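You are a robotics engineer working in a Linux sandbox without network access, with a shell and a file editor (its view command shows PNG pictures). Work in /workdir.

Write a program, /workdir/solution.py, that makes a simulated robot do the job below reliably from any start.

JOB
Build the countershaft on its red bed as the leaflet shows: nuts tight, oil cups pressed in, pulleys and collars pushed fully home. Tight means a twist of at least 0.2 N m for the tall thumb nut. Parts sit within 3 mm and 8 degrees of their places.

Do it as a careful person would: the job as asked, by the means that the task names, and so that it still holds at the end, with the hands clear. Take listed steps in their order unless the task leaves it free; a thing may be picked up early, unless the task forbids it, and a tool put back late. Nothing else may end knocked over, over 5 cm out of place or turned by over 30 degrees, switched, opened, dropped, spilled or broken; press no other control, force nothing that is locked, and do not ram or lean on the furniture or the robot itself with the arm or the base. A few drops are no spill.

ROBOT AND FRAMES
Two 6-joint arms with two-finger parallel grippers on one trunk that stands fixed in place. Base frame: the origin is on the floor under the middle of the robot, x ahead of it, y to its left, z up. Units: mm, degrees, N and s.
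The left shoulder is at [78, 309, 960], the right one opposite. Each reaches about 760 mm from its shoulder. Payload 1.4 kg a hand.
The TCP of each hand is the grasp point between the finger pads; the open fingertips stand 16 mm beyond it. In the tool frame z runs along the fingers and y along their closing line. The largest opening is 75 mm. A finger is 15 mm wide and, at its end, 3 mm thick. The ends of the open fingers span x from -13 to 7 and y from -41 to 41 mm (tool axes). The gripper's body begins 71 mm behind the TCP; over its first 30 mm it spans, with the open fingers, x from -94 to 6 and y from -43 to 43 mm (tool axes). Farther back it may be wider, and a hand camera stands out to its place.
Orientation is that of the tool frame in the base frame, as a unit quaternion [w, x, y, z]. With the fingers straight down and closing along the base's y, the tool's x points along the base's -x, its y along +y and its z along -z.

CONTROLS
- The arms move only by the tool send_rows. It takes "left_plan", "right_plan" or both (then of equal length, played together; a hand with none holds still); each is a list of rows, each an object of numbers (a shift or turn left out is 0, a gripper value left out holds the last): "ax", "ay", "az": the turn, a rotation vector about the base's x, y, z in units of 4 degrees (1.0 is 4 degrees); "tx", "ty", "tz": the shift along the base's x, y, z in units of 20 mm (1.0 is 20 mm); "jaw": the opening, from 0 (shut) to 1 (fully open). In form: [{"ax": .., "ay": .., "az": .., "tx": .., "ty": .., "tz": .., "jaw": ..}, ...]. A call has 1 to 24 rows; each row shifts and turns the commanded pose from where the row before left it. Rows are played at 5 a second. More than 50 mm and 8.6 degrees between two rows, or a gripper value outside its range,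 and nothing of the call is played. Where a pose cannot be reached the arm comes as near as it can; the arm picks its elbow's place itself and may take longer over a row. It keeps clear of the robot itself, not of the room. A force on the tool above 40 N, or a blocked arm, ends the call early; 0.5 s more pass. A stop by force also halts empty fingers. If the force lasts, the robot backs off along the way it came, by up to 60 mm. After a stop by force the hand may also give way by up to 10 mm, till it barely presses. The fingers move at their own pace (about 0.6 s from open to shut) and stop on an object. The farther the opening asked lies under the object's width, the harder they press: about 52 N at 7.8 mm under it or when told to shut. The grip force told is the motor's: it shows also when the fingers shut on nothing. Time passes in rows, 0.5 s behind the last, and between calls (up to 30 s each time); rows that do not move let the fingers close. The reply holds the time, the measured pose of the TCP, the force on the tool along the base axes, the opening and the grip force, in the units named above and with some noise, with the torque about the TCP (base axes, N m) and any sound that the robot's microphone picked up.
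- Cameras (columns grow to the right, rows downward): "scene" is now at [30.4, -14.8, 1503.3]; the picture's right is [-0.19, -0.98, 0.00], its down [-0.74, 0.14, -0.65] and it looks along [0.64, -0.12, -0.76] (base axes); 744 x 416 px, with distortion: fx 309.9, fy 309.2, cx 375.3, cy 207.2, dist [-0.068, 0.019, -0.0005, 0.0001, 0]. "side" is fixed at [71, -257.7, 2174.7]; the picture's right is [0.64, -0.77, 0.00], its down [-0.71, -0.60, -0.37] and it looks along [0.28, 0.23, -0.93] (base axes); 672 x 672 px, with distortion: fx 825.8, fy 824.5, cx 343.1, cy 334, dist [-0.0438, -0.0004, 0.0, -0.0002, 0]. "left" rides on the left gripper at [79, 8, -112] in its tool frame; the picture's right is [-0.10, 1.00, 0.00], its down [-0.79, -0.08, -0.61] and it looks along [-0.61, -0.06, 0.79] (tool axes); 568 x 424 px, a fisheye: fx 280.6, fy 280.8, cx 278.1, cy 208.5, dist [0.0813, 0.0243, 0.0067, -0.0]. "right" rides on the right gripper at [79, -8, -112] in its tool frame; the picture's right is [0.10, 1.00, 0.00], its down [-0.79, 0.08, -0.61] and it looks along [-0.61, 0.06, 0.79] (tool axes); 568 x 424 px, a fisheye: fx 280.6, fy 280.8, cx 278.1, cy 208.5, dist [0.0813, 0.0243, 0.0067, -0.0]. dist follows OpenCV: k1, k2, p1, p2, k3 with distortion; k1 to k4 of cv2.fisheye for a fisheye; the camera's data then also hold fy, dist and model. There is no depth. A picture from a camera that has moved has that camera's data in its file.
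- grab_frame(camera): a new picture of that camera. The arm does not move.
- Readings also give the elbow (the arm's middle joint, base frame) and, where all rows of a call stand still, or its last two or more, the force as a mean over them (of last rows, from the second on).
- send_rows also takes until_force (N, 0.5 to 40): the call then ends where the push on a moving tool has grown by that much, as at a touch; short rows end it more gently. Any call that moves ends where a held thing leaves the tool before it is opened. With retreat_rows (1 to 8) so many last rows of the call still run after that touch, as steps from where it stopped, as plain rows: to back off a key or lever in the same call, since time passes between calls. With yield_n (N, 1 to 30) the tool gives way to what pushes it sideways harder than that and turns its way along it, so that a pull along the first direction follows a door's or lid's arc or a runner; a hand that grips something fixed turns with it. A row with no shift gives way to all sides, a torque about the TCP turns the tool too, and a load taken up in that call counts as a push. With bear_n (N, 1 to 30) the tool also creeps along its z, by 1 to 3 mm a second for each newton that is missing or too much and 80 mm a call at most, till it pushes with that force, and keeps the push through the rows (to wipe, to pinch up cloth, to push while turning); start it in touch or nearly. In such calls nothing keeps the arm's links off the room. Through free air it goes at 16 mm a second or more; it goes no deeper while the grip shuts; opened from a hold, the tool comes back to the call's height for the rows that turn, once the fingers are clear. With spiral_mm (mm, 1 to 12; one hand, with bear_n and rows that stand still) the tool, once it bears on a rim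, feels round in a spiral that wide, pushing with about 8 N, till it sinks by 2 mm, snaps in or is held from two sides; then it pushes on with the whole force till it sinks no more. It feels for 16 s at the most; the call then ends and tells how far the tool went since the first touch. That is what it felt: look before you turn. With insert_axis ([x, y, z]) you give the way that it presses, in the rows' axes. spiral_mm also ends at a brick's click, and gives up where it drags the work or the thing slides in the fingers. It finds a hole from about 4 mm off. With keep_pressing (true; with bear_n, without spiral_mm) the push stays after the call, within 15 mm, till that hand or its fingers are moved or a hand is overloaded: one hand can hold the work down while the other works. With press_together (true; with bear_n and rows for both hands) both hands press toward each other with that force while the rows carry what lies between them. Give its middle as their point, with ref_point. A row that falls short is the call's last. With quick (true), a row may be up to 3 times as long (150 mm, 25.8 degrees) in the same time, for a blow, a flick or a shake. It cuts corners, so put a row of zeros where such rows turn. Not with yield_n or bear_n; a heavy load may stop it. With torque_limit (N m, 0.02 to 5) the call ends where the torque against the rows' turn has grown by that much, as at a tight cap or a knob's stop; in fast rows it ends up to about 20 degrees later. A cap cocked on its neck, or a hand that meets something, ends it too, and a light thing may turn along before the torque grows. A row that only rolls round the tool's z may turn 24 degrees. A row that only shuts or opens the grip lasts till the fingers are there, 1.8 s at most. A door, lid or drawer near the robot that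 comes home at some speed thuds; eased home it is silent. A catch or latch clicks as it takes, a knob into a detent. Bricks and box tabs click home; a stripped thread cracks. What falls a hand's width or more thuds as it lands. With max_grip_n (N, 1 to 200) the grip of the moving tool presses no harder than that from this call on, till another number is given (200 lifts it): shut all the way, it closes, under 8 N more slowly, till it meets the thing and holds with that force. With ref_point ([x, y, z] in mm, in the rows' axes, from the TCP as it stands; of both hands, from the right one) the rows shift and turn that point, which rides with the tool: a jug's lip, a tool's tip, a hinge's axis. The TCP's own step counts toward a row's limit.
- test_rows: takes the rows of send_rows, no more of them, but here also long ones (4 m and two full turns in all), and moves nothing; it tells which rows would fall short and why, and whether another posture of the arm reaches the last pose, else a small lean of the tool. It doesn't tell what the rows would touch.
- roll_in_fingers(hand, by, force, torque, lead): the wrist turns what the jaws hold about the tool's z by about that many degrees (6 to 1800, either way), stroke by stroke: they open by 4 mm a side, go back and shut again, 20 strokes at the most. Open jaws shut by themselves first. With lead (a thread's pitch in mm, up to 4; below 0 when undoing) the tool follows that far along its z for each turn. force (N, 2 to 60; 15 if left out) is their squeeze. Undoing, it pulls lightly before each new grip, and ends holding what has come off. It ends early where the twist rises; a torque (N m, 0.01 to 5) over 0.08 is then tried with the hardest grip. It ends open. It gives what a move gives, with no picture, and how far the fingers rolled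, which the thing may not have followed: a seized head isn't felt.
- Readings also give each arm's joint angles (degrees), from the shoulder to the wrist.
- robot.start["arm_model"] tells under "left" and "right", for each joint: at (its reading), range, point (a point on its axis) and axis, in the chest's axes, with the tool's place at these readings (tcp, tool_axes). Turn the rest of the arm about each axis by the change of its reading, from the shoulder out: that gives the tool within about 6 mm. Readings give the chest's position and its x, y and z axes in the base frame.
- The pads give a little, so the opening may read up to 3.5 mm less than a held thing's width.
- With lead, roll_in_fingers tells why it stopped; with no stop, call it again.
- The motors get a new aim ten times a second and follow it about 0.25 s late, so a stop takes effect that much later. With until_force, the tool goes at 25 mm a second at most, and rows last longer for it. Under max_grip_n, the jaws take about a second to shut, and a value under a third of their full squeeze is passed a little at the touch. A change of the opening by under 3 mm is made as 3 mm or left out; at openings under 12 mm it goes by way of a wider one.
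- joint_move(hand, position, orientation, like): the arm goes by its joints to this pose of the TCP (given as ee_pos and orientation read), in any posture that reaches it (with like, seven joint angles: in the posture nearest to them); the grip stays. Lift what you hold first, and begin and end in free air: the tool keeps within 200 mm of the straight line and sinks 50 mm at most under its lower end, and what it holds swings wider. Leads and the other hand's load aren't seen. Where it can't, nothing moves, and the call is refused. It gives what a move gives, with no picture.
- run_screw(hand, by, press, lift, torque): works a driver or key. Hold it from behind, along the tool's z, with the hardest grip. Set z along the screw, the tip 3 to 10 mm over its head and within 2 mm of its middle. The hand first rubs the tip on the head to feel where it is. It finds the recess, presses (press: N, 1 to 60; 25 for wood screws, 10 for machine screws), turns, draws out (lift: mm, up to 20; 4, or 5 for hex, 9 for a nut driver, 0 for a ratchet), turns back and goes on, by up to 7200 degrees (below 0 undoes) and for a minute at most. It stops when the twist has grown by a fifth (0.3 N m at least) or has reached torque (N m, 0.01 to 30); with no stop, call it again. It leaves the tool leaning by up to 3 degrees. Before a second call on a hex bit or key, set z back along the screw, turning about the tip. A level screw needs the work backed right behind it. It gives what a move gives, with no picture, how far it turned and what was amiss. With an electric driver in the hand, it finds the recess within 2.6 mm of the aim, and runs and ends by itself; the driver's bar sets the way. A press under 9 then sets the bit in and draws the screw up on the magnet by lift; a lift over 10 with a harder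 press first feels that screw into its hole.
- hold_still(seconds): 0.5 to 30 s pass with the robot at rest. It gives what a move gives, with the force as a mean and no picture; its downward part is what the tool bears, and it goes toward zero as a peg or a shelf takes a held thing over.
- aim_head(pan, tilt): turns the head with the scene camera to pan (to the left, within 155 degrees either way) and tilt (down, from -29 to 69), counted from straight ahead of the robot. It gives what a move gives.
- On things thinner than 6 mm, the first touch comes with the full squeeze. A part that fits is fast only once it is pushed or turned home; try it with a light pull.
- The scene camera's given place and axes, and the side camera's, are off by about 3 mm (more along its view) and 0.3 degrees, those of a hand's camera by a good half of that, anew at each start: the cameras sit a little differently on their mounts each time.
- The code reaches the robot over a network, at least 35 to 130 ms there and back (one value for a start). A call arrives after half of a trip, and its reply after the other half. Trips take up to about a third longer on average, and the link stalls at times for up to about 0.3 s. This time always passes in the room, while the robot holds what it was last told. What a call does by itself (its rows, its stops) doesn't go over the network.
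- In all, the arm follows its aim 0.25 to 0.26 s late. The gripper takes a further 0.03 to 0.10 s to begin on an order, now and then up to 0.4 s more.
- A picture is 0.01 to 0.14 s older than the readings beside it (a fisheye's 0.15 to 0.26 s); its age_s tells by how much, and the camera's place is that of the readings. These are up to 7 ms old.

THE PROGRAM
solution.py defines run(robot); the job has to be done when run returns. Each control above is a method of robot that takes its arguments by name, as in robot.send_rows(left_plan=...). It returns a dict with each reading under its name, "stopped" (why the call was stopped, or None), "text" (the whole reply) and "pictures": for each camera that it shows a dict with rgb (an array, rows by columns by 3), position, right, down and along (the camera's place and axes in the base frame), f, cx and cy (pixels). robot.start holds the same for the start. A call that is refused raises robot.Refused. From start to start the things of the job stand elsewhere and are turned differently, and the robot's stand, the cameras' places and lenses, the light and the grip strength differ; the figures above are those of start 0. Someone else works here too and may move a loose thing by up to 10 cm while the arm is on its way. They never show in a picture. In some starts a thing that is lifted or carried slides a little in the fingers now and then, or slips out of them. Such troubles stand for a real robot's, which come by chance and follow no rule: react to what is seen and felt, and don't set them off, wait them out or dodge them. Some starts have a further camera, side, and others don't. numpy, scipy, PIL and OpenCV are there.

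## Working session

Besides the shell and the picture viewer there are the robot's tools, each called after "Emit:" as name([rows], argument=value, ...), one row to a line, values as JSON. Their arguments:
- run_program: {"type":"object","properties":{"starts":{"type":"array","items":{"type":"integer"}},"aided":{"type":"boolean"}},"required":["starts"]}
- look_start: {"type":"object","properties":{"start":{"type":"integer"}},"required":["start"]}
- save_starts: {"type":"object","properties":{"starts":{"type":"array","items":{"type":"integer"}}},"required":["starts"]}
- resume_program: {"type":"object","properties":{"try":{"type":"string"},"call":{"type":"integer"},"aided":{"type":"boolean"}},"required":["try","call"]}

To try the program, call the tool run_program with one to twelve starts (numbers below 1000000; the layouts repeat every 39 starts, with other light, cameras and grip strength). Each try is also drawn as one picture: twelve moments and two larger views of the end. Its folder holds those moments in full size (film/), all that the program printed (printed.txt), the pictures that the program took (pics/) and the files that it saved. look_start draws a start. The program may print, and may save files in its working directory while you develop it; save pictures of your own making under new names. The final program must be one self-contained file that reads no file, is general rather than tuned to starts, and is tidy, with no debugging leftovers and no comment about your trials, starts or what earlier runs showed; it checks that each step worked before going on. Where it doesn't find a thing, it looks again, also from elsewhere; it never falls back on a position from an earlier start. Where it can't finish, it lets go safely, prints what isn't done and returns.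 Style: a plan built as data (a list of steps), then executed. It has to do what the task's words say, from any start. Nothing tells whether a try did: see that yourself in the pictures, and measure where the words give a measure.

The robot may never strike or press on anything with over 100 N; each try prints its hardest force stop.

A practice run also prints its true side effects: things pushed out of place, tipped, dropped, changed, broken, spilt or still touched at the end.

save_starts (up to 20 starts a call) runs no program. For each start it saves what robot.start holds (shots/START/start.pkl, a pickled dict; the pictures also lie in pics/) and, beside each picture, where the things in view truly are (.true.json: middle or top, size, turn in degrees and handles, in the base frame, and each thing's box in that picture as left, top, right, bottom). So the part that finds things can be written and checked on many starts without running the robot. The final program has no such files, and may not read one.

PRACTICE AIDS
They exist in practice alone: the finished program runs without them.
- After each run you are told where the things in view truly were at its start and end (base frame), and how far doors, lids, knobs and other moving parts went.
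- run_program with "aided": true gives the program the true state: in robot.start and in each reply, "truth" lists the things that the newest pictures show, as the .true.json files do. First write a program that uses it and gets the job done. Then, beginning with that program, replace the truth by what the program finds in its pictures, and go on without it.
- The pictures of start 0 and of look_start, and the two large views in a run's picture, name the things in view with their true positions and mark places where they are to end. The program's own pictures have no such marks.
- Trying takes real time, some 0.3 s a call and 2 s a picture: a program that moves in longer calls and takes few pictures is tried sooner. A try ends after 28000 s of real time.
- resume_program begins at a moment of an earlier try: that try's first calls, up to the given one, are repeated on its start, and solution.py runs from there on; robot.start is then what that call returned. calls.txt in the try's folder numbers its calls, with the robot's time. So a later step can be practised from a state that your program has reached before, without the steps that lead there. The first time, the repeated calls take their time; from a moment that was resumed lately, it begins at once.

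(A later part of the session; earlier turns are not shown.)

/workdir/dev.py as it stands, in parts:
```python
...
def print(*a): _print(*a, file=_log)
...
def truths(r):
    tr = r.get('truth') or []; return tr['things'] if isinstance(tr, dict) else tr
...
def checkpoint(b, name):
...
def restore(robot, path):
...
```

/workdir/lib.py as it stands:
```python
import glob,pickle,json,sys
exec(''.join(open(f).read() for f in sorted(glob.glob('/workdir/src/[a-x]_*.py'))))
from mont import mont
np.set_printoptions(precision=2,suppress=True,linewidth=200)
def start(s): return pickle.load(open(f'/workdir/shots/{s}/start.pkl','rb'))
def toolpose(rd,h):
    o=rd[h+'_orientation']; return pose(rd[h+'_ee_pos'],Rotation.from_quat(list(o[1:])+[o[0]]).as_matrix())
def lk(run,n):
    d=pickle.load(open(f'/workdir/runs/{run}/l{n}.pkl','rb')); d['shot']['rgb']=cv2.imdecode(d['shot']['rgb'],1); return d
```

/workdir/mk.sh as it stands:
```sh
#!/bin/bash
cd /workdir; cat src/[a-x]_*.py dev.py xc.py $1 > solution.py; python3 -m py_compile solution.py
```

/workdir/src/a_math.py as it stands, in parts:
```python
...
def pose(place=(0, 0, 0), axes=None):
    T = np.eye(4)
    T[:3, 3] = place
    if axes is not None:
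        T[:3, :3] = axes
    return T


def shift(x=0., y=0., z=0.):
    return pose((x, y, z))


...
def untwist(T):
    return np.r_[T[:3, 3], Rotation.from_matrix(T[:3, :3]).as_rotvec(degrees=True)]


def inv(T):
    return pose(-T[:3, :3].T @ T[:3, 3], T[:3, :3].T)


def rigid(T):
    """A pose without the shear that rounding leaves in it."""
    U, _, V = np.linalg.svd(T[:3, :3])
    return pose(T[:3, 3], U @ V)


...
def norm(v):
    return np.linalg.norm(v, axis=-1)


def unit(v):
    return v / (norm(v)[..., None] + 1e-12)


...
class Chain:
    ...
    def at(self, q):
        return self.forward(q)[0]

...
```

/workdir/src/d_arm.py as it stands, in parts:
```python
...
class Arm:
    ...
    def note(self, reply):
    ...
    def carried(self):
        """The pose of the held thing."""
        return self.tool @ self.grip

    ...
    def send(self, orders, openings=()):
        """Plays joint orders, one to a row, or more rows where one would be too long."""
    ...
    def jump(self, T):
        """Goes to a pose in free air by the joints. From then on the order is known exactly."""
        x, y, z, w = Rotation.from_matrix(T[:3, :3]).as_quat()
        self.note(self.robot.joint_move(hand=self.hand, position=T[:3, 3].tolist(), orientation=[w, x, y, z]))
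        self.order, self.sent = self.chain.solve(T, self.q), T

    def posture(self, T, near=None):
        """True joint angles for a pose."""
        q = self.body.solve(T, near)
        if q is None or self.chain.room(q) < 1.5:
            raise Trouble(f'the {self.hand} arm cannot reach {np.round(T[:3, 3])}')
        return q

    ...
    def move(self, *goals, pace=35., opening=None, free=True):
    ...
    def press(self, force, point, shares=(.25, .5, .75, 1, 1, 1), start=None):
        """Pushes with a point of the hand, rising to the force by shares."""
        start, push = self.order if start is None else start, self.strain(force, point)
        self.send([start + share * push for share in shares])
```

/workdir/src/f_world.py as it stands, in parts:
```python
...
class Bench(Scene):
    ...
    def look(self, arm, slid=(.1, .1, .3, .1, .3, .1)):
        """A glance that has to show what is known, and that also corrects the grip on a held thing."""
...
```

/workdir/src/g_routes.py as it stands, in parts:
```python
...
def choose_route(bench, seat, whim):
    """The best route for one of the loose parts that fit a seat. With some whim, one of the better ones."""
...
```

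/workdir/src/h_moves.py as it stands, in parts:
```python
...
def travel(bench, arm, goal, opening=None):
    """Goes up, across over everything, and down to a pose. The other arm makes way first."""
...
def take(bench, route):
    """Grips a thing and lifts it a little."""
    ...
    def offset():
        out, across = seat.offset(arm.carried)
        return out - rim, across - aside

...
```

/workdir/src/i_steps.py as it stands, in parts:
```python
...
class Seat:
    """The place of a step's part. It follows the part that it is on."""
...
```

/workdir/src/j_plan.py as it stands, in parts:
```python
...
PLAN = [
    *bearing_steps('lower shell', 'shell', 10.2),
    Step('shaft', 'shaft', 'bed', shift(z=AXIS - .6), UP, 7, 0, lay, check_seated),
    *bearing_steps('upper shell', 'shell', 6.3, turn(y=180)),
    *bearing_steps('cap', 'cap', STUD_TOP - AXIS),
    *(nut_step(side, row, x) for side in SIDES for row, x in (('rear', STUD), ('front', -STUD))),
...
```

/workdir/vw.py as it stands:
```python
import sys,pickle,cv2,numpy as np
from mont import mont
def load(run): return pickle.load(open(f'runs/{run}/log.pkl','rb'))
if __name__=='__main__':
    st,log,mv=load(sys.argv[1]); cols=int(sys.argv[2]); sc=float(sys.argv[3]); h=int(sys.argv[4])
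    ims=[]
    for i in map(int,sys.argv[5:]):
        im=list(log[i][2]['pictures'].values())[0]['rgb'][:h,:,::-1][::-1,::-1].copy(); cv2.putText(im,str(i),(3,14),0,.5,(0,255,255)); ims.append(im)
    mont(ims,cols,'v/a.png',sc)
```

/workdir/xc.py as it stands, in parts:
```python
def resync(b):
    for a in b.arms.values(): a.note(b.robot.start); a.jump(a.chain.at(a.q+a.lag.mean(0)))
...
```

```bash
cd /workdir; cat dev.py xc.py x8.py off.py; cat t5.py; ls runs | tail -20
```

```text
# ------------- DEV ONLY
import pickle, time
TILT = False; T0 = time.time()
np.set_printoptions(precision=2, suppress=True, linewidth=200)
_print = print; _log = open('log.txt', 'w', buffering=1)
def print(*a): _print(*a, file=_log)
class Counted:
    def __init__(s, robot, n=0): s.r, s.start, s.Refused, s.n, s.pics = robot, robot.start, robot.Refused, n, 0
    def __getattr__(s, k):
        def call(**kw):
            s.n += 1; r = getattr(s.r, k)(**kw); s.last = r
            odd = [l for l in r['text'].split('\n') if l and not l.startswith(('left_', 'right_', 'chest', 'head', 'clock', 'left joints', 'right joints', 'truth'))]
            if odd and k != 'grab_frame': print('   !', k, [l[:300] for l in odd])
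            s.truth = r.get('truth', None) or s.__dict__.get('truth'); s.clock = r.get('clock', s.__dict__.get('clock'))
            return r
        return call
def overlay(picture, things, name):
    im = cv2.resize(picture.rgb[:290 if picture.fisheye else None, :, ::-1].astype(np.uint8), None, fx=3, fy=3, interpolation=cv2.INTER_CUBIC)
    solids = [picture.solid(t) for t in things]
    for k, (s, M) in enumerate(solids):
        if norm(apply(M, s.centre)) - s.radius > 330: continue
        p = picture.outline(s, M, [o for o in solids[:k] + solids[k + 1:] if norm(o[1][:3, 3] - M[:3, 3]) < o[0].radius + s.radius + 30], 4)[0]
        if len(p):
            for u, v in picture.project(p): cv2.circle(im, (int((u + .5) * 48 - 8), int((v + .5) * 48 - 8)), 10, (255, 255, 0), -1, cv2.LINE_AA, 4)
    cv2.imwrite(name, im[::-1, ::-1], [cv2.IMWRITE_JPEG_QUALITY, 85])
def truths(r):
    tr = r.get('truth') or []; return tr['things'] if isinstance(tr, dict) else tr
_glance, _check = Bench.glance, Bench.check_grip
def glance(self, arm):
    T0 = arm.tool
    pre = dict(things=[(t.kind, t.T, t.slack, t.pivot) for t in self.things], held=arm.held and (arm.held.kind, arm.grip), tool=arm.tool, mount=arm.mount, q=arm.q, order=arm.order, pull=arm.pull, opening=arm.opening, hand=arm.hand, load=arm.load, call=self.robot.n + 1, reply={k: v for k, v in arm.reply.items() if k not in ('pictures', 'truth', 'text')})
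    picture, bare = _glance(self, arm); self.robot.pics += 1
    shot = dict(self.robot.last['pictures'][arm.hand]); shot['rgb'] = cv2.imencode('.png', shot['rgb'])[1]; tr = truths(self.robot.last)
    pickle.dump(dict(pre, shot=shot, after=arm.tool, match=picture.match, truth=tr), open(f'l{self.robot.pics}.pkl', 'wb'))
    print(f'  look {self.robot.pics} c{self.robot.n} {arm.hand[0]} m{picture.match:.2f} d', gap(T0, arm.tool).round(1), 'p %.1f' % arm.pull[0])
    if TILT and tr: print('      tilts', [(round(x['centre'][1]), round(x['centre'][2]), x['tilt']) for x in tr if 'shell' in x['name'] and x['centre'][2] > 785])
    if not arm.held: overlay(picture, self.things, f'o{self.robot.pics}.jpg')
    return picture, bare
def check_grip(self, arm, picture, slack):
    g0 = arm.carried; _check(self, arm, picture, slack); tr = truths(self.robot.last); t = arm.held; o = ''
    if tr:
        bed = [x for x in tr if 'bed' in x['name']]; off = np.array(bed[0]['centre']) - self.placed['bed'].middle if bed else self.__dict__.get('off', 0); self.off = off
        x = min(tr, key=lambda x: norm(x['centre'] - t.middle - off)); o = 'true-est', (x['centre'] - t.middle - off).round(1), x['tilt']
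    print('    held %.2f' % t.match, gap(g0, arm.carried).round(1), *o)
    overlay(picture, self.things + [t], f'o{self.robot.pics}.jpg')
Bench.glance, Bench.check_grip = glance, check_grip
def dev_trouble(b, name, e):
    _print('TROUBLE', name, 'c', b.robot.n, 'look', b.robot.pics, str(e)[:90]); checkpoint(b, 't%d' % b.robot.n)
def checkpoint(b, name):
    r = b.robot; st = {k: v for k, v in b.__dict__.items() if k != 'robot'}
    def plain(o, memo):
        if isinstance(o, (Thing, Arm, Chain)):
            if id(o) not in memo:
                memo[id(o)] = d = {'__c': type(o).__name__}
                d.update({k: plain(v, memo) for k, v in o.__dict__.items() if k not in ('robot', 'shape', 'reply')})
            return memo[id(o)]
        if isinstance(o, dict): return {k: plain(v, memo) for k, v in o.items()}
        if type(o) in (list, tuple): return type(o)(plain(v, memo) for v in o)
        return o
    pickle.dump((r.n, r.pics, plain(st, {})), open(name + '.ck', 'wb')); print('CHECKPOINT', name, 'call', r.n, 'clock', r.clock, 'real', round(time.time() - T0))
def restore(robot, path):
    n, pics, st = pickle.load(open(path, 'rb')); r = Counted(robot, n); r.pics = pics; memo = {}
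    def back(o):
        if isinstance(o, dict) and '__c' in o:
            if id(o) not in memo:
                memo[id(o)] = x = object.__new__(globals()[o['__c']])
                x.__dict__.update({k: back(v) for k, v in o.items() if k != '__c'})
                if o['__c'] == 'Thing': x.shape = SHAPES[x.kind]
                if o['__c'] == 'Arm': x.robot = r
            return memo[id(o)]
        if isinstance(o, dict): return {k: back(v) for k, v in o.items()}
        if isinstance(o, (list, tuple)): return type(o)(back(v) for v in o)
        return o
    b = object.__new__(Bench); b.__dict__.update(back(st)); b.robot = r
    return b
def resync(b):
    for a in b.arms.values(): a.note(b.robot.start); a.jump(a.chain.at(a.q+a.lag.mean(0)))
def report(b):
    r=truths(b.robot.grab_frame(camera='scene'))
    bed=[x for x in r if 'bed' in x['name']]
    if bed:
        B=inv(shift(*bed[0]['centre'][:2],740)@turn(z=bed[0]['yaw']+90))
        for x in r: print('  T',x['name'],apply(B,x['centre']).round(1),x['yaw']-bed[0]['yaw'],x['tilt'])
def go(b,first=0,last=None):
    for k,step in list(enumerate(PLAN))[first:last]:
        if not persist(b,step.name,lambda attempt: perform(b,step,attempt)): _print('GAVE UP',step.name); break
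        checkpoint(b,'s%d'%k)
    persist(b,'clear',lambda attempt: leave(b)); report(b); _print('end: real',round(time.time()-T0),'cpu',round(time.process_time()),'calls',b.robot.n,'pics',b.robot.pics)
def setup(robot):
    b=Bench(Counted(robot))
    if not persist(b,'stock',lambda attempt: take_stock(b)): return
    print('missing',missing(b)); checkpoint(b,'stock'); return b
def run(robot): go(setup(robot))
from lib import *
class Fake:
    def __init__(s,n): s.start=start(n); s.n=0
def truth_of(n):
    d=json.load(open(f'/workdir/shots/{n}/pics/000_scene.true.json')); return d['things'] if isinstance(d,dict) else d
BEDS=np.load('/workdir/beds.npy')
TRAYL=[]
for y, s in ((212, 1), (-152, -1)):
    TRAYL += [('lower shell', 465, y, 773.9), ('upper shell', 530, y, 752), ('cap', 615, y, 752), ('nut', 465, y + 68 * s, 752), ('nut', 530, y + 68 * s, 752), ('oil cup', 615, y + 68 * s, 754)]
TRAYL += [('spacer', 464.5, 348, 765.2), ('vee pulley', 550.6, 348, 781), ('collar', 635.5, 348, 766.4), ('flanged pulley', 499.2, -288, 778.8), ('collar', 600.3, -288, 766.4)]
def pic(run,n):
    d=lk(run,n); p=Picture(d['shot']); p.T=rigid(d['after']@d['mount']); p.free[277:]=False; p.match=d['match']
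    z, front, thickness, back = FINGER.T
    sections = [np.array([np.c_[x, side * (d['opening'] / 2 + t), z] for x in (front, back) for t in (0 * z, thickness)]) for side in (-1, 1)]
    fingers = p.cover([apply(inv(d['mount']), s[:, k:k + 2].reshape(-1, 3)) for s in sections for k in range(len(z) - 1)])
    return p.without(ndimage.maximum_filter(fingers, 7)),p,d
class FR:
    def __init__(s): s.start=None; s.Refused=Exception
def ck(path):
    src=open('/workdir/dev.py').read(); g=dict(globals()); exec(src[src.index('class Counted'):src.index('def overlay')]+src[src.index('def restore'):],g)
    return g['restore'](FR(),path)
from off import *
import lib,time
lib.print=lambda *a:None
ALL=collections.Counter(s.kind for s in PLAN)
for s in sys.argv[1:]:
    run='031_start'+s; b=ck(f'runs/{run}/stock.ck')
    off=b.placed['bed'].middle[:2]-BEDS[int(s)][:2]
    true=[(k.replace('lower ','').replace('upper ',''),np.array(p[:2])+off) for k,*p in TRAYL]
    for n in range(1,17):
        p,_,d=pic(run,n); sc=Scene(); sc.things=[Thing(k,T) for k,T,_,_ in lk(run,min(n+1,16))['things']]
        got={};false=[]
        for t in sc.candidates(p,ALL,False):
            e=sc.evidence([p],t); k=[i for i,(kind,xy) in enumerate(true) if kind==t.kind and norm(xy-t.middle[:2])<14]
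            if t.kind=='shaft' and norm(t.middle[:2]-sc.all('rest')[0].middle[:2])<10: k=[17]
            if k: got.setdefault(k[0],e)
            else: false.append((t.kind,round(e,2),t.middle.round()))
        print(s,'%2d'%n,'m%.2f'%p.match,' '.join('%3d'%(100*got[k]) if k in got else '  .' for k in (0,1,2,3,4,5,12,13,14,17,6,7,8,9,10,11,15,16)),false[:2],flush=True)
029_start1
029_start22
029_start25
029_start7
030_start1
030_start2
030_start22
030_start25
031_start1
031_start11
031_start14
031_start18
031_start2
031_start22
031_start24
031_start25
031_start30
031_start33
031_start37
031_start5
```

```bash
cd /workdir; grep -n "CHECKPOINT s12" -A70 runs/030_start22/log.txt | cut -c1-220; ls v | tail -30
```

```text
480:CHECKPOINT s12 call 664 clock 1342.1 real 3138
481-== left spacer left score -4.0 [460.96 344.91 764.77] z [ 0. -0. -1.] [ 0.49 -0.17 -0.86] stop None c 664 t 1342.1
482-  look 139 c667 l m0.79 d [ 1.2 -2.4  0.6 -0.4 -0.3 -0.2] p 1.0
483-  found 0.72 [-0.1 -0.1 -0.   0.   0.  -0. ] 0.72 [-0.1 -0.1 -0.   0.   0.  -0.1]
484-  look 140 c669 l m0.76 d [ 0.3 -1.   0.2  0.  -0.1 -0.1] p -0.9
485-  take spacer True [ 0.8  0.3  0.8 -0.  -0.2 -0.1] c 670
486-  look 141 c672 l m0.75 d [ 0.5  0.2 -0.2  0.1 -0.1 -0. ] p -0.7
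487-  opening 24.6 54.9 off [-0.6 -0.1 -0.9  0.  -0.1  0.1]
488-    held 0.55 [-0.  -0.1 -0.1 -0.4 -0.  -0. ] true-est [-1.  -0.7  1.3] 6
489-  look 142 c674 l m0.81 d [ 0.4  0.6 -0.4 -0.2 -0.1  0. ] p -1.0
490-    grip 0.6 0.61 [-0.2 -0.  -0.1  0.  -0.2 -0. ]
491-    held 0.60 [-0.1  0.1 -0.4  0.3 -0.   0. ] true-est [-0.3 -0.4  0.9] 5
492-  look 143 c678 l m0.75 d [-1.5  0.9 -2.9 -0.4  1.  -0.1] p 1.0
493-    grip 0.63 0.66 [ 0.2  0.  -0.2  0.   1.  -0. ]
494-    held 0.63 [-0.1 -0.   0.1  0.1 -0.   0.1] true-est [-1.4  0.4  2. ] 36
495-  air 3.7 [-0.12  0.03 -3.78] [0. 0. 0.]
496-  air 5.1 [ 0.11 -0.04 -0.21] [0. 0. 0.]
497-  look 144 c685 l m0.67 d [-0.4  1.4 -0.   0.8 -0.2  0.4] p 1.0
498-    held 0.60 [-0.  -0.   0.1  0.2 -0.1  0.1] true-est [-0.9  0.2  0.6] 37
499-  peck 1 -1.9 [-1.58  0.55 -0.44] part [14.32 46.55 -0.55  1.18 -0.06  0.35]
500-  air 7.6 [ 2.14 -0.73  4.45] [0. 0. 0.]
501-  air 4.2 [-0.03  0.   -3.3 ] [0. 0. 0.]
502-  air 4.0 [-0.63  0.22 -0.94] [0. 0. 0.]
503-  look 145 c695 l m0.67 d [-0.1  0.5  0.1  0.1 -0.1  0.2] p 1.0
504-    held 0.63 [ 0.  -0.   0.   0.1 -0.   0.1] true-est [-1.3 -0.6  0.3] 37
505-  peck 4 -2.0 [-1.16  0.4  -0.33] part [14.7  46.33 -0.36  0.32  0.01  0.09]
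506-  look 146 c697 l m0.75 d [ 0.1 -1.8  1.1 -0.5 -0.1 -0.2] p -0.7
507-    grip 0.47 0.48 [ 2.3  0.1 -3.6 -0.  -1.8 -0. ]
508-    held 0.47 [ 0.1 -0.  -0.1 -0.2  0.1 -0.2] true-est [-1.1 -0.6  0.3] 37
509-  air 5.7 [ 0.86 -0.3   0.78] [ 0.47 -0.16  0.04]
510-  look 147 c702 l m0.66 d [-0.3  2.2 -0.1  0.4 -0.1  0.3] p 1.0
511-    held 0.19 [ 0.3  0.3 -0.1  0.2 -0.1  0.1] true-est [-1.4 -0.9 -0.1] 37
512-  peck 5 -0.8 [-1.43  0.49 -0.17] part [14.78 47.53 -0.14  0.7   0.14  0.18]
513-  air 4.2 [-0.9   0.31  1.11] [-0.53  0.19  0.43]
514-  look 148 c708 l m0.68 d [-0.4  0.9  0.3  0.2 -0.   0.2] p 1.0
515-    held 0.19 [10.4  2.6  1.4  0.3 -0.1  0.1] true-est [-11.8  -3.9  -2.3] 37
516-  peck 6 5.4 [ 6.9  -2.39  2.9 ] part [25.16 50.54  2.98  0.55 -0.49  0.63]
517-left spacer: the left arm cannot reach [185. 262. 774.]
518-CHECKPOINT t708 call 708 clock 1406.9 real 3322
519-left spacer: the left arm cannot reach [  25.  273. 1004.]
520-CHECKPOINT t708 call 708 clock 1406.9 real 3322
521-left spacer: the left arm cannot reach [  25.  273. 1004.]
522-CHECKPOINT t708 call 708 clock 1406.9 real 3322
523-left spacer: the left arm cannot reach [  25.  273. 1004.]
524-CHECKPOINT t708 call 708 clock 1406.9 real 3322
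525-left spacer: the left arm cannot reach [  25.  273. 1004.]
526-CHECKPOINT t708 call 708 clock 1406.9 real 3323
527-left spacer: the left arm cannot reach [  25.  273. 1004.]
528-CHECKPOINT t708 call 708 clock 1406.9 real 3323
529-left spacer: the left arm cannot reach [  25.  273. 1004.]
530-CHECKPOINT t708 call 708 clock 1406.9 real 3323
531-left spacer: the left arm cannot reach [  25.  273. 1004.]
532-CHECKPOINT t708 call 708 clock 1406.9 real 3323
533-clear: the left arm cannot reach [  25.  273. 1004.]
534-CHECKPOINT t708 call 708 clock 1406.9 real 3323
535-clear: the left arm cannot reach [  25.  273. 1004.]
536-CHECKPOINT t708 call 708 clock 1406.9 real 3323
537-clear: the left arm cannot reach [  25.  273. 1004.]
538-CHECKPOINT t708 call 708 clock 1406.9 real 3323
539-clear: the left arm cannot reach [  25.  273. 1004.]
540-CHECKPOINT t708 call 708 clock 1406.9 real 3323
541-clear: the left arm cannot reach [  25.  273. 1004.]
542-CHECKPOINT t708 call 708 clock 1406.9 real 3323
543-clear: the left arm cannot reach [  25.  273. 1004.]
544-CHECKPOINT t708 call 708 clock 1406.9 real 3323
545-clear: the left arm cannot reach [  25.  273. 1004.]
546-CHECKPOINT t708 call 708 clock 1406.9 real 3323
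547-clear: the left arm cannot reach [  25.  273. 1004.]
548-CHECKPOINT t708 call 708 clock 1406.9 real 3323
549-  T countershaft bed [ 0.  0. 46.] 0.0 0
550-  T bearing shell [-1.8 54.4 57. ] 0.0 8
o25.png
o26.png
o27.png
o28.png
o29.png
o30.png
o31.png
o32.png
o33.png
o34.png
o35.png
o36.png
o49.png
o50.png
o51.png
o52.png
o53.png
o54.png
o55.png
o56.png
o57.png
o58.png
o59.png
o6.png
o60.png
o61.png
o62.png
o7.png
o8.png
o9.png
```

View /workdir/start0/pics/000_side.png

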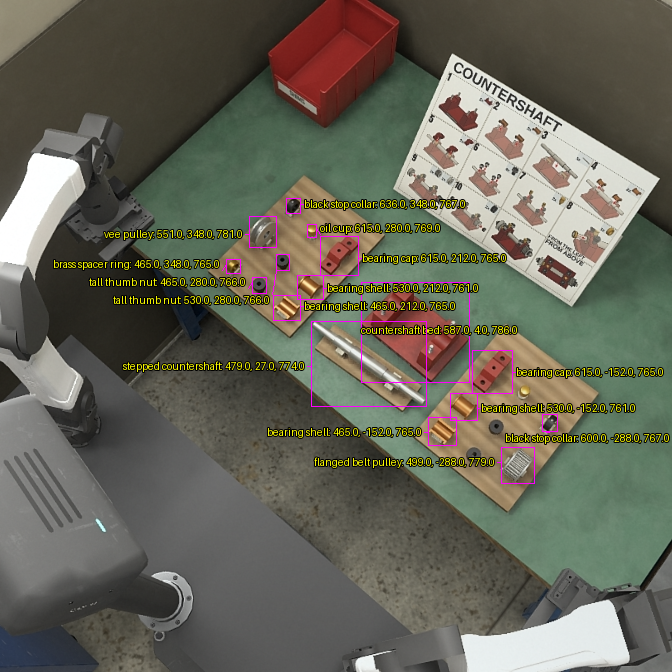

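```bash
cd /workdir; cat mont.py crop.py; python3 - <<'E'
import cv2,numpy as np
ims=[cv2.imread(f'runs/030_start22/o{n}.jpg') for n in (143,144,145,146)]
print(ims[0].shape)
ims=[i[0:560,500:1300] for i in ims]
cv2.imwrite('v/m.jpg',np.vstack([np.hstack(ims[:2]),np.hstack(ims[2:])]))
E
```

```text
import sys,cv2,numpy as np
def mont(ims,cols,out,scale=1):
    h=max(i.shape[0] for i in ims); w=max(i.shape[1] for i in ims)
    rows=(len(ims)+cols-1)//cols
    M=np.zeros((rows*h,cols*w,3),np.uint8)
    for k,i in enumerate(ims):
        M[k//cols*h:k//cols*h+i.shape[0],k%cols*w:k%cols*w+i.shape[1]]=i
    if scale!=1: M=cv2.resize(M,None,fx=scale,fy=scale,interpolation=cv2.INTER_CUBIC if scale>1 else cv2.INTER_AREA)
    cv2.imwrite(out,M)
if __name__=='__main__':
    mont([cv2.imread(f) for f in sys.argv[4:]],int(sys.argv[2]),sys.argv[1],float(sys.argv[3]))
from vw import *
import sys
def proj(p,P):
    d=np.asarray(P,float).reshape(-1,3)-p['position']; c=np.stack([d@p['right'],d@p['down'],d@p['along']],1)
    r=np.hypot(c[:,0],c[:,1]); th=np.arctan2(r,c[:,2]); k=p['dist']; td=th*(1+k[0]*th**2+k[1]*th**4+k[2]*th**6+k[3]*th**8)
    return np.stack([p['cx']+p['f']*td*c[:,0]/r,p['cy']+p['fy']*td*c[:,1]/r],1),np.linalg.norm(d,axis=1)
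def crops(log,P,size,n,out=240,ids=None):
    c=[]
    for i,l in enumerate(log):
        p=list(l[2]['pictures'].values())[0]
        if ids is not None and i not in ids: continue
        uv,d=proj(p,P); u,v=uv[0]
        if 30<u<540 and 20<v<215: c.append((d[0],i,u,v,p))
    c.sort(key=lambda a:a[0]); ims=[]
    for d,i,u,v,p in c[:n]:
        s=out/(size*290/d)
        M=np.array([[-s,0,out/2+s*u],[0,-s,out/2+s*v]]); im=cv2.warpAffine(p['rgb'][:,:,::-1].copy(),M,(out,out),flags=cv2.INTER_CUBIC)
        cv2.putText(im,str(i),(3,14),0,.5,(0,255,255)); ims.append(im)
    while len(ims)<n: ims.append(np.zeros((out,out,3),np.uint8))
    return ims
if __name__=='__main__':
    st,log,mv=load('006_start0'); ims=[]
    for P,s in [((465,212,765),70),((530,212,761),70),((615,212,765),110),((615,280,769),60),((530,280,766),60)]: ims+=crops(log,P,s,6,280)
    mont(ims,6,'v/a.png'); ims=[]
    for P,s in [((465,348,765),60),((551,348,781),100),((636,348,767),60),((499,-288,779),100),((483,100,774),130)]: ims+=crops(log,P,s,6,280)
    mont(ims,6,'v/b.png')
(870, 1704, 3)
```

View /workdir/v/m.jpg

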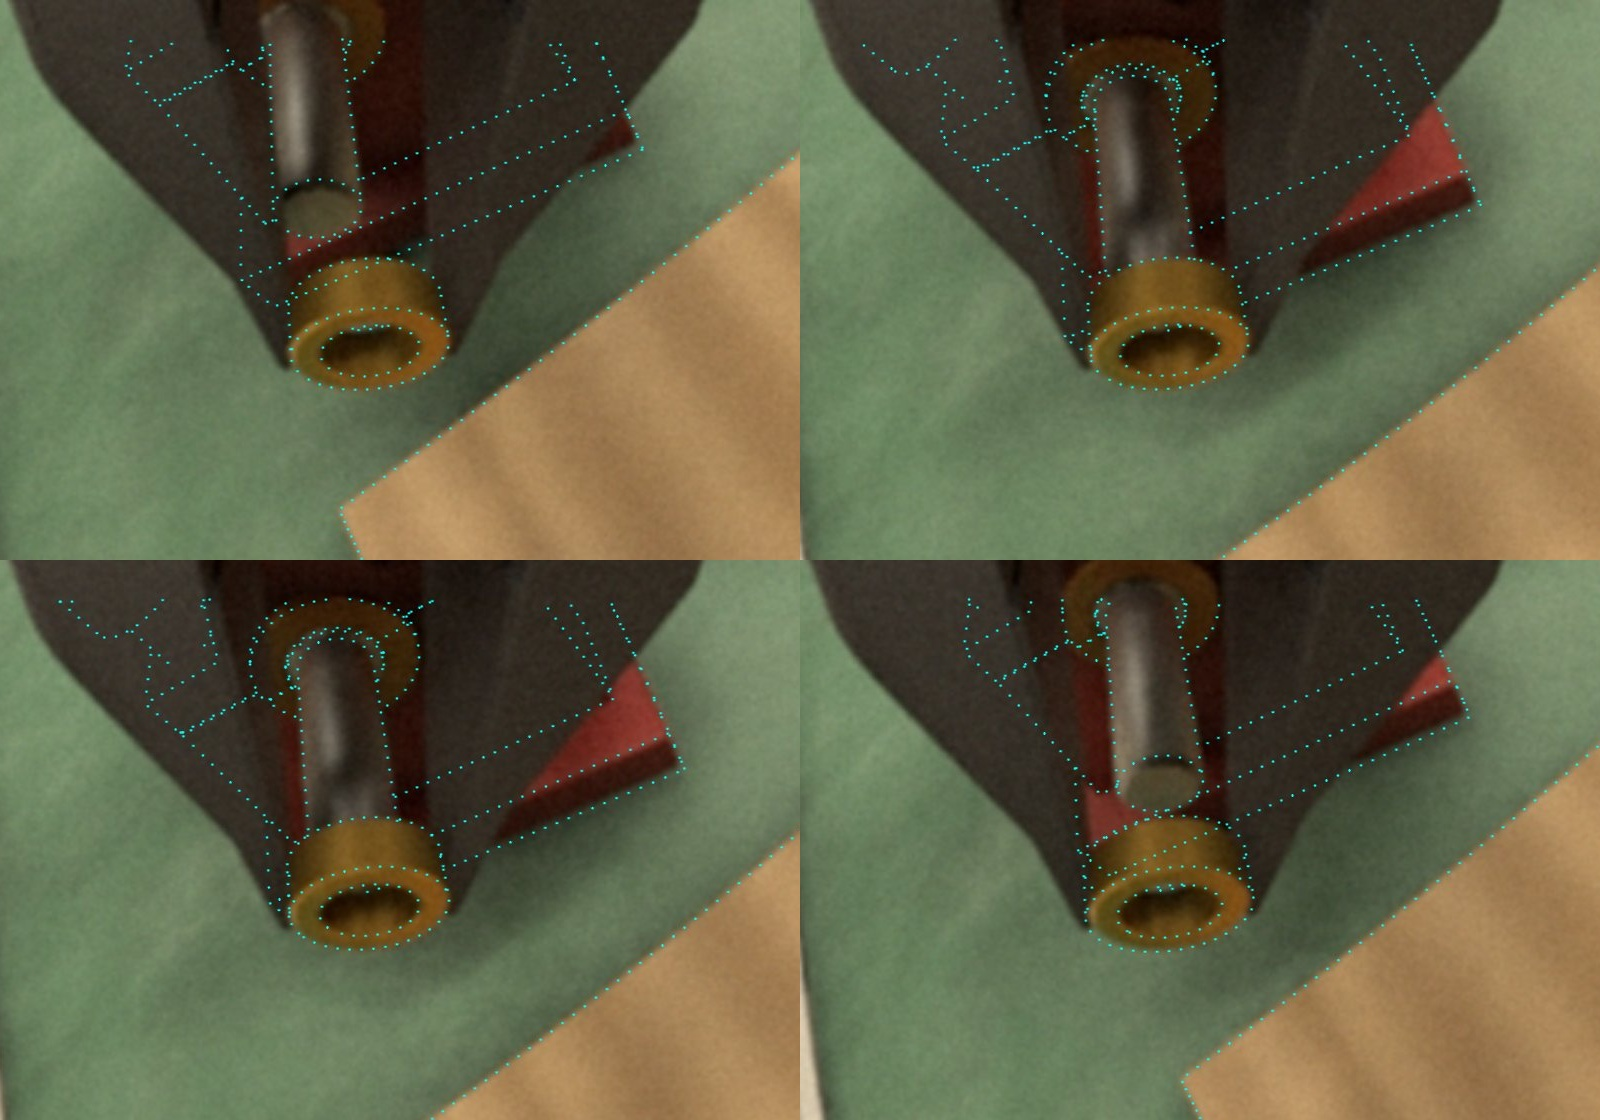

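```bash
cd /workdir; cat > x11.py <<'E'
def approach(b,arm,seat,want,first=False):
    rim,way=seat.step.rim,seat.way
    def joints(out, across=0.): return arm.posture(pose(np.zeros(3)+across) @ seat.at(out) @ inv(arm.grip))
    sense = np.where(joints(rim - 3) < joints(rim + 3), -1, 1); fix=np.zeros(3)
    for attempt in range(4):
        near = joints(rim + 3.5, fix+want)
        far = near - sense * np.maximum(sense * (near - joints(rim + 16, fix+want)), .8)
        if attempt or not first:
            back = shift(*(-way * max(9 - (seat.offset(arm.carried)[0]-rim), 1))) @ arm.tool
            arm.move(back, arm.body.at(far), pace=12, free=False)
        else: travel(b, arm, arm.body.at(far))
        if not attempt: b.look(arm)
        near, end = joints(rim + 3.5, fix + want), joints(rim - 3, fix + want)
        lead = arm.lead([near - sense, near])[0] - near
        arm.send([far + (near - far) * share + lead for share in (.25, .5, .7, .85, .95, 1, 1)])
        out,across=seat.offset(arm.carried)
        if norm(across-want)<.8: break
        fix-=.8*(across-want)
    return near,end,lead
def state(b,arm,seat,tag):
    u=untwist(inv(seat.at(seat.step.rim))@arm.carried); print('   ',tag,'x,out,z',u[:3].round(2),'rot',u[3:].round(1),'F',arm.reply[arm.hand+'_force'],'c',b.robot.n); return u[1]
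def shaft_true(b):
    for x in truths(b.robot.last):
        if 'countershaft' in x['name'] and 'bed' not in x['name'] or 'spacer' in x['name']: print('      true',x['name'],x['centre'])
def run(robot):
    b=restore(robot,'/workdir/runs/030_start22/s12.ck')
    for t in b.things: t.T=rigid(t.T); t.pivot=rigid(t.pivot)
    resync(b)
    seat=Seat(b,PLAN[13]); route=choose_route(b,seat,0); take(b,route); arm=route.arm; checkpoint(b,'held')
    first=True
    for method,off in [('spiral',(1.5,0)),('coax',(1.5,0)),('force',(1,0)),('spiral',(-1,2)),('coax',(-1,2)),('spiral',(0,-2.5)),('coax',(0,-2.5)),('force',(0,0)),('coax',(-2,0)),('spiral',(-2,0))]:
        print('METHOD',method,off); way=seat.way
        want=seat.at()[:3,:3]@[off[0],0,off[1]]
        near,end,lead=approach(b,arm,seat,want,first); first=False; state(b,arm,seat,'air')
        point=arm.carried[:3,3]
        try:
            if method=='spiral':
                r=b.robot.send_rows(**{arm.hand+'_plan':[{}]*2},bear_n=10,spiral_mm=4,insert_axis=way.tolist()); arm.note(r); print('   clock',r['clock'],r['stopped']); state(b,arm,seat,'spiral')
                arm.jump(arm.chain.at(arm.q+arm.lag.mean(0))); state(b,arm,seat,'jumped')
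            else:
                arm.send([q + lead for q in np.linspace(near, end, 4)[1:]]); state(b,arm,seat,'touch'); start=arm.order
                if method=='force':
                    for f in (3,6,10,15,20):
                        arm.press(f*way,point,(.8,1,1),start)
                        if state(b,arm,seat,'press %d'%f)<-5: break
                else:
                    arm.press(2*way,point); state(b,arm,seat,'press'); b.look(arm); shaft_true(b); state(b,arm,seat,'seen'); start=arm.order; side=np.zeros(3)
                    for k in range(14):
                        out,across=seat.offset(arm.carried)
                        if out-seat.step.rim<-4: break
                        side-=unit(across)*min(.35,.15+.2*norm(across))
                        arm.press(side,point,(1,1),start); state(b,arm,seat,'side %.2f'%norm(side))
            b.look(arm); shaft_true(b); state(b,arm,seat,'END')
        except Trouble as e: print('trouble',e)
    checkpoint(b,'end')
E
./mk.sh x11.py
```

```text
(no output)
```

Emit:
resume_program(try="030_start22", call=664, aided=true)

```text
start 22: the program ran to its end; ended at 1632 s after 184 calls; force stops 0; side effects: cs spacer is still touched; picture: runs/032_start22/film.png
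truly, at the start (base frame, mm): countershaft bed middle [634.0, 41.0, 786.0], turned -109.0 degrees; bearing shell middle [469.0, 208.0, 765.0], turned -89.0 degrees; bearing shell middle [534.0, 209.0, 761.0], turned -89.0 degrees; bearing cap middle [619.0, 211.0, 765.0], turned -89.0 degrees; bearing shell middle [469.0, -151.0, 765.0], turned -90.0 degrees; bearing shell middle [534.0, -151.0, 761.0], turned -90.0 degrees; bearing cap middle [619.0, -151.0, 765.0], turned -90.0 degrees; stepped countershaft middle [480.0, 30.0, 774.0], turned -90.0 degrees; brass spacer ring middle [466.0, 344.0, 765.0], turned -89.0 degrees; vee pulley middle [552.0, 346.0, 781.0], turned -89.0 degrees; black stop collar middle [637.0, 347.0, 767.0], turned -89.0 degrees; flanged belt pulley middle [504.0, -287.0, 779.0], turned -90.0 degrees; black stop collar middle [605.0, -287.0, 767.0], turned -90.0 degrees; tall thumb nut middle [468.0, 276.0, 766.0], turned -89.0 degrees; tall thumb nut middle [533.0, 277.0, 766.0], turned -89.0 degrees; oil cup middle [618.0, 279.0, 769.0], turned -89.0 degrees
truly, at the end (base frame, mm): countershaft bed middle [634.0, 40.0, 786.0], turned -109.0 degrees; bearing shell middle [650.0, 93.0, 797.0], turned -109.0 degrees; bearing shell middle [653.0, 92.0, 814.0], turned -109.0 degrees; bearing cap middle [652.0, 92.0, 819.0], turned -109.0 degrees; bearing shell middle [617.0, -12.0, 797.0], turned -109.0 degrees; bearing shell middle [614.0, -12.0, 814.0], turned -109.0 degrees; bearing cap middle [615.0, -12.0, 819.0], turned -109.0 degrees; stepped countershaft middle [633.0, 39.0, 805.0], turned -109.0 degrees; brass spacer ring middle [657.0, 164.0, 814.0], turned -100.0 degrees; vee pulley middle [552.0, 346.0, 781.0], turned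 -89.0 degrees; black stop collar middle [636.0, 347.0, 767.0], turned -89.0 degrees; flanged belt pulley middle [504.0, -287.0, 779.0], turned -90.0 degrees; black stop collar middle [605.0, -287.0, 767.0], turned -90.0 degrees; tall thumb nut middle [587.0, -2.0, 832.0], turned -113.0 degrees; tall thumb nut middle [680.0, 83.0, 832.0], turned -111.0 degrees; oil cup middle [652.0, 92.0, 840.0], turned -93.0 degrees
```

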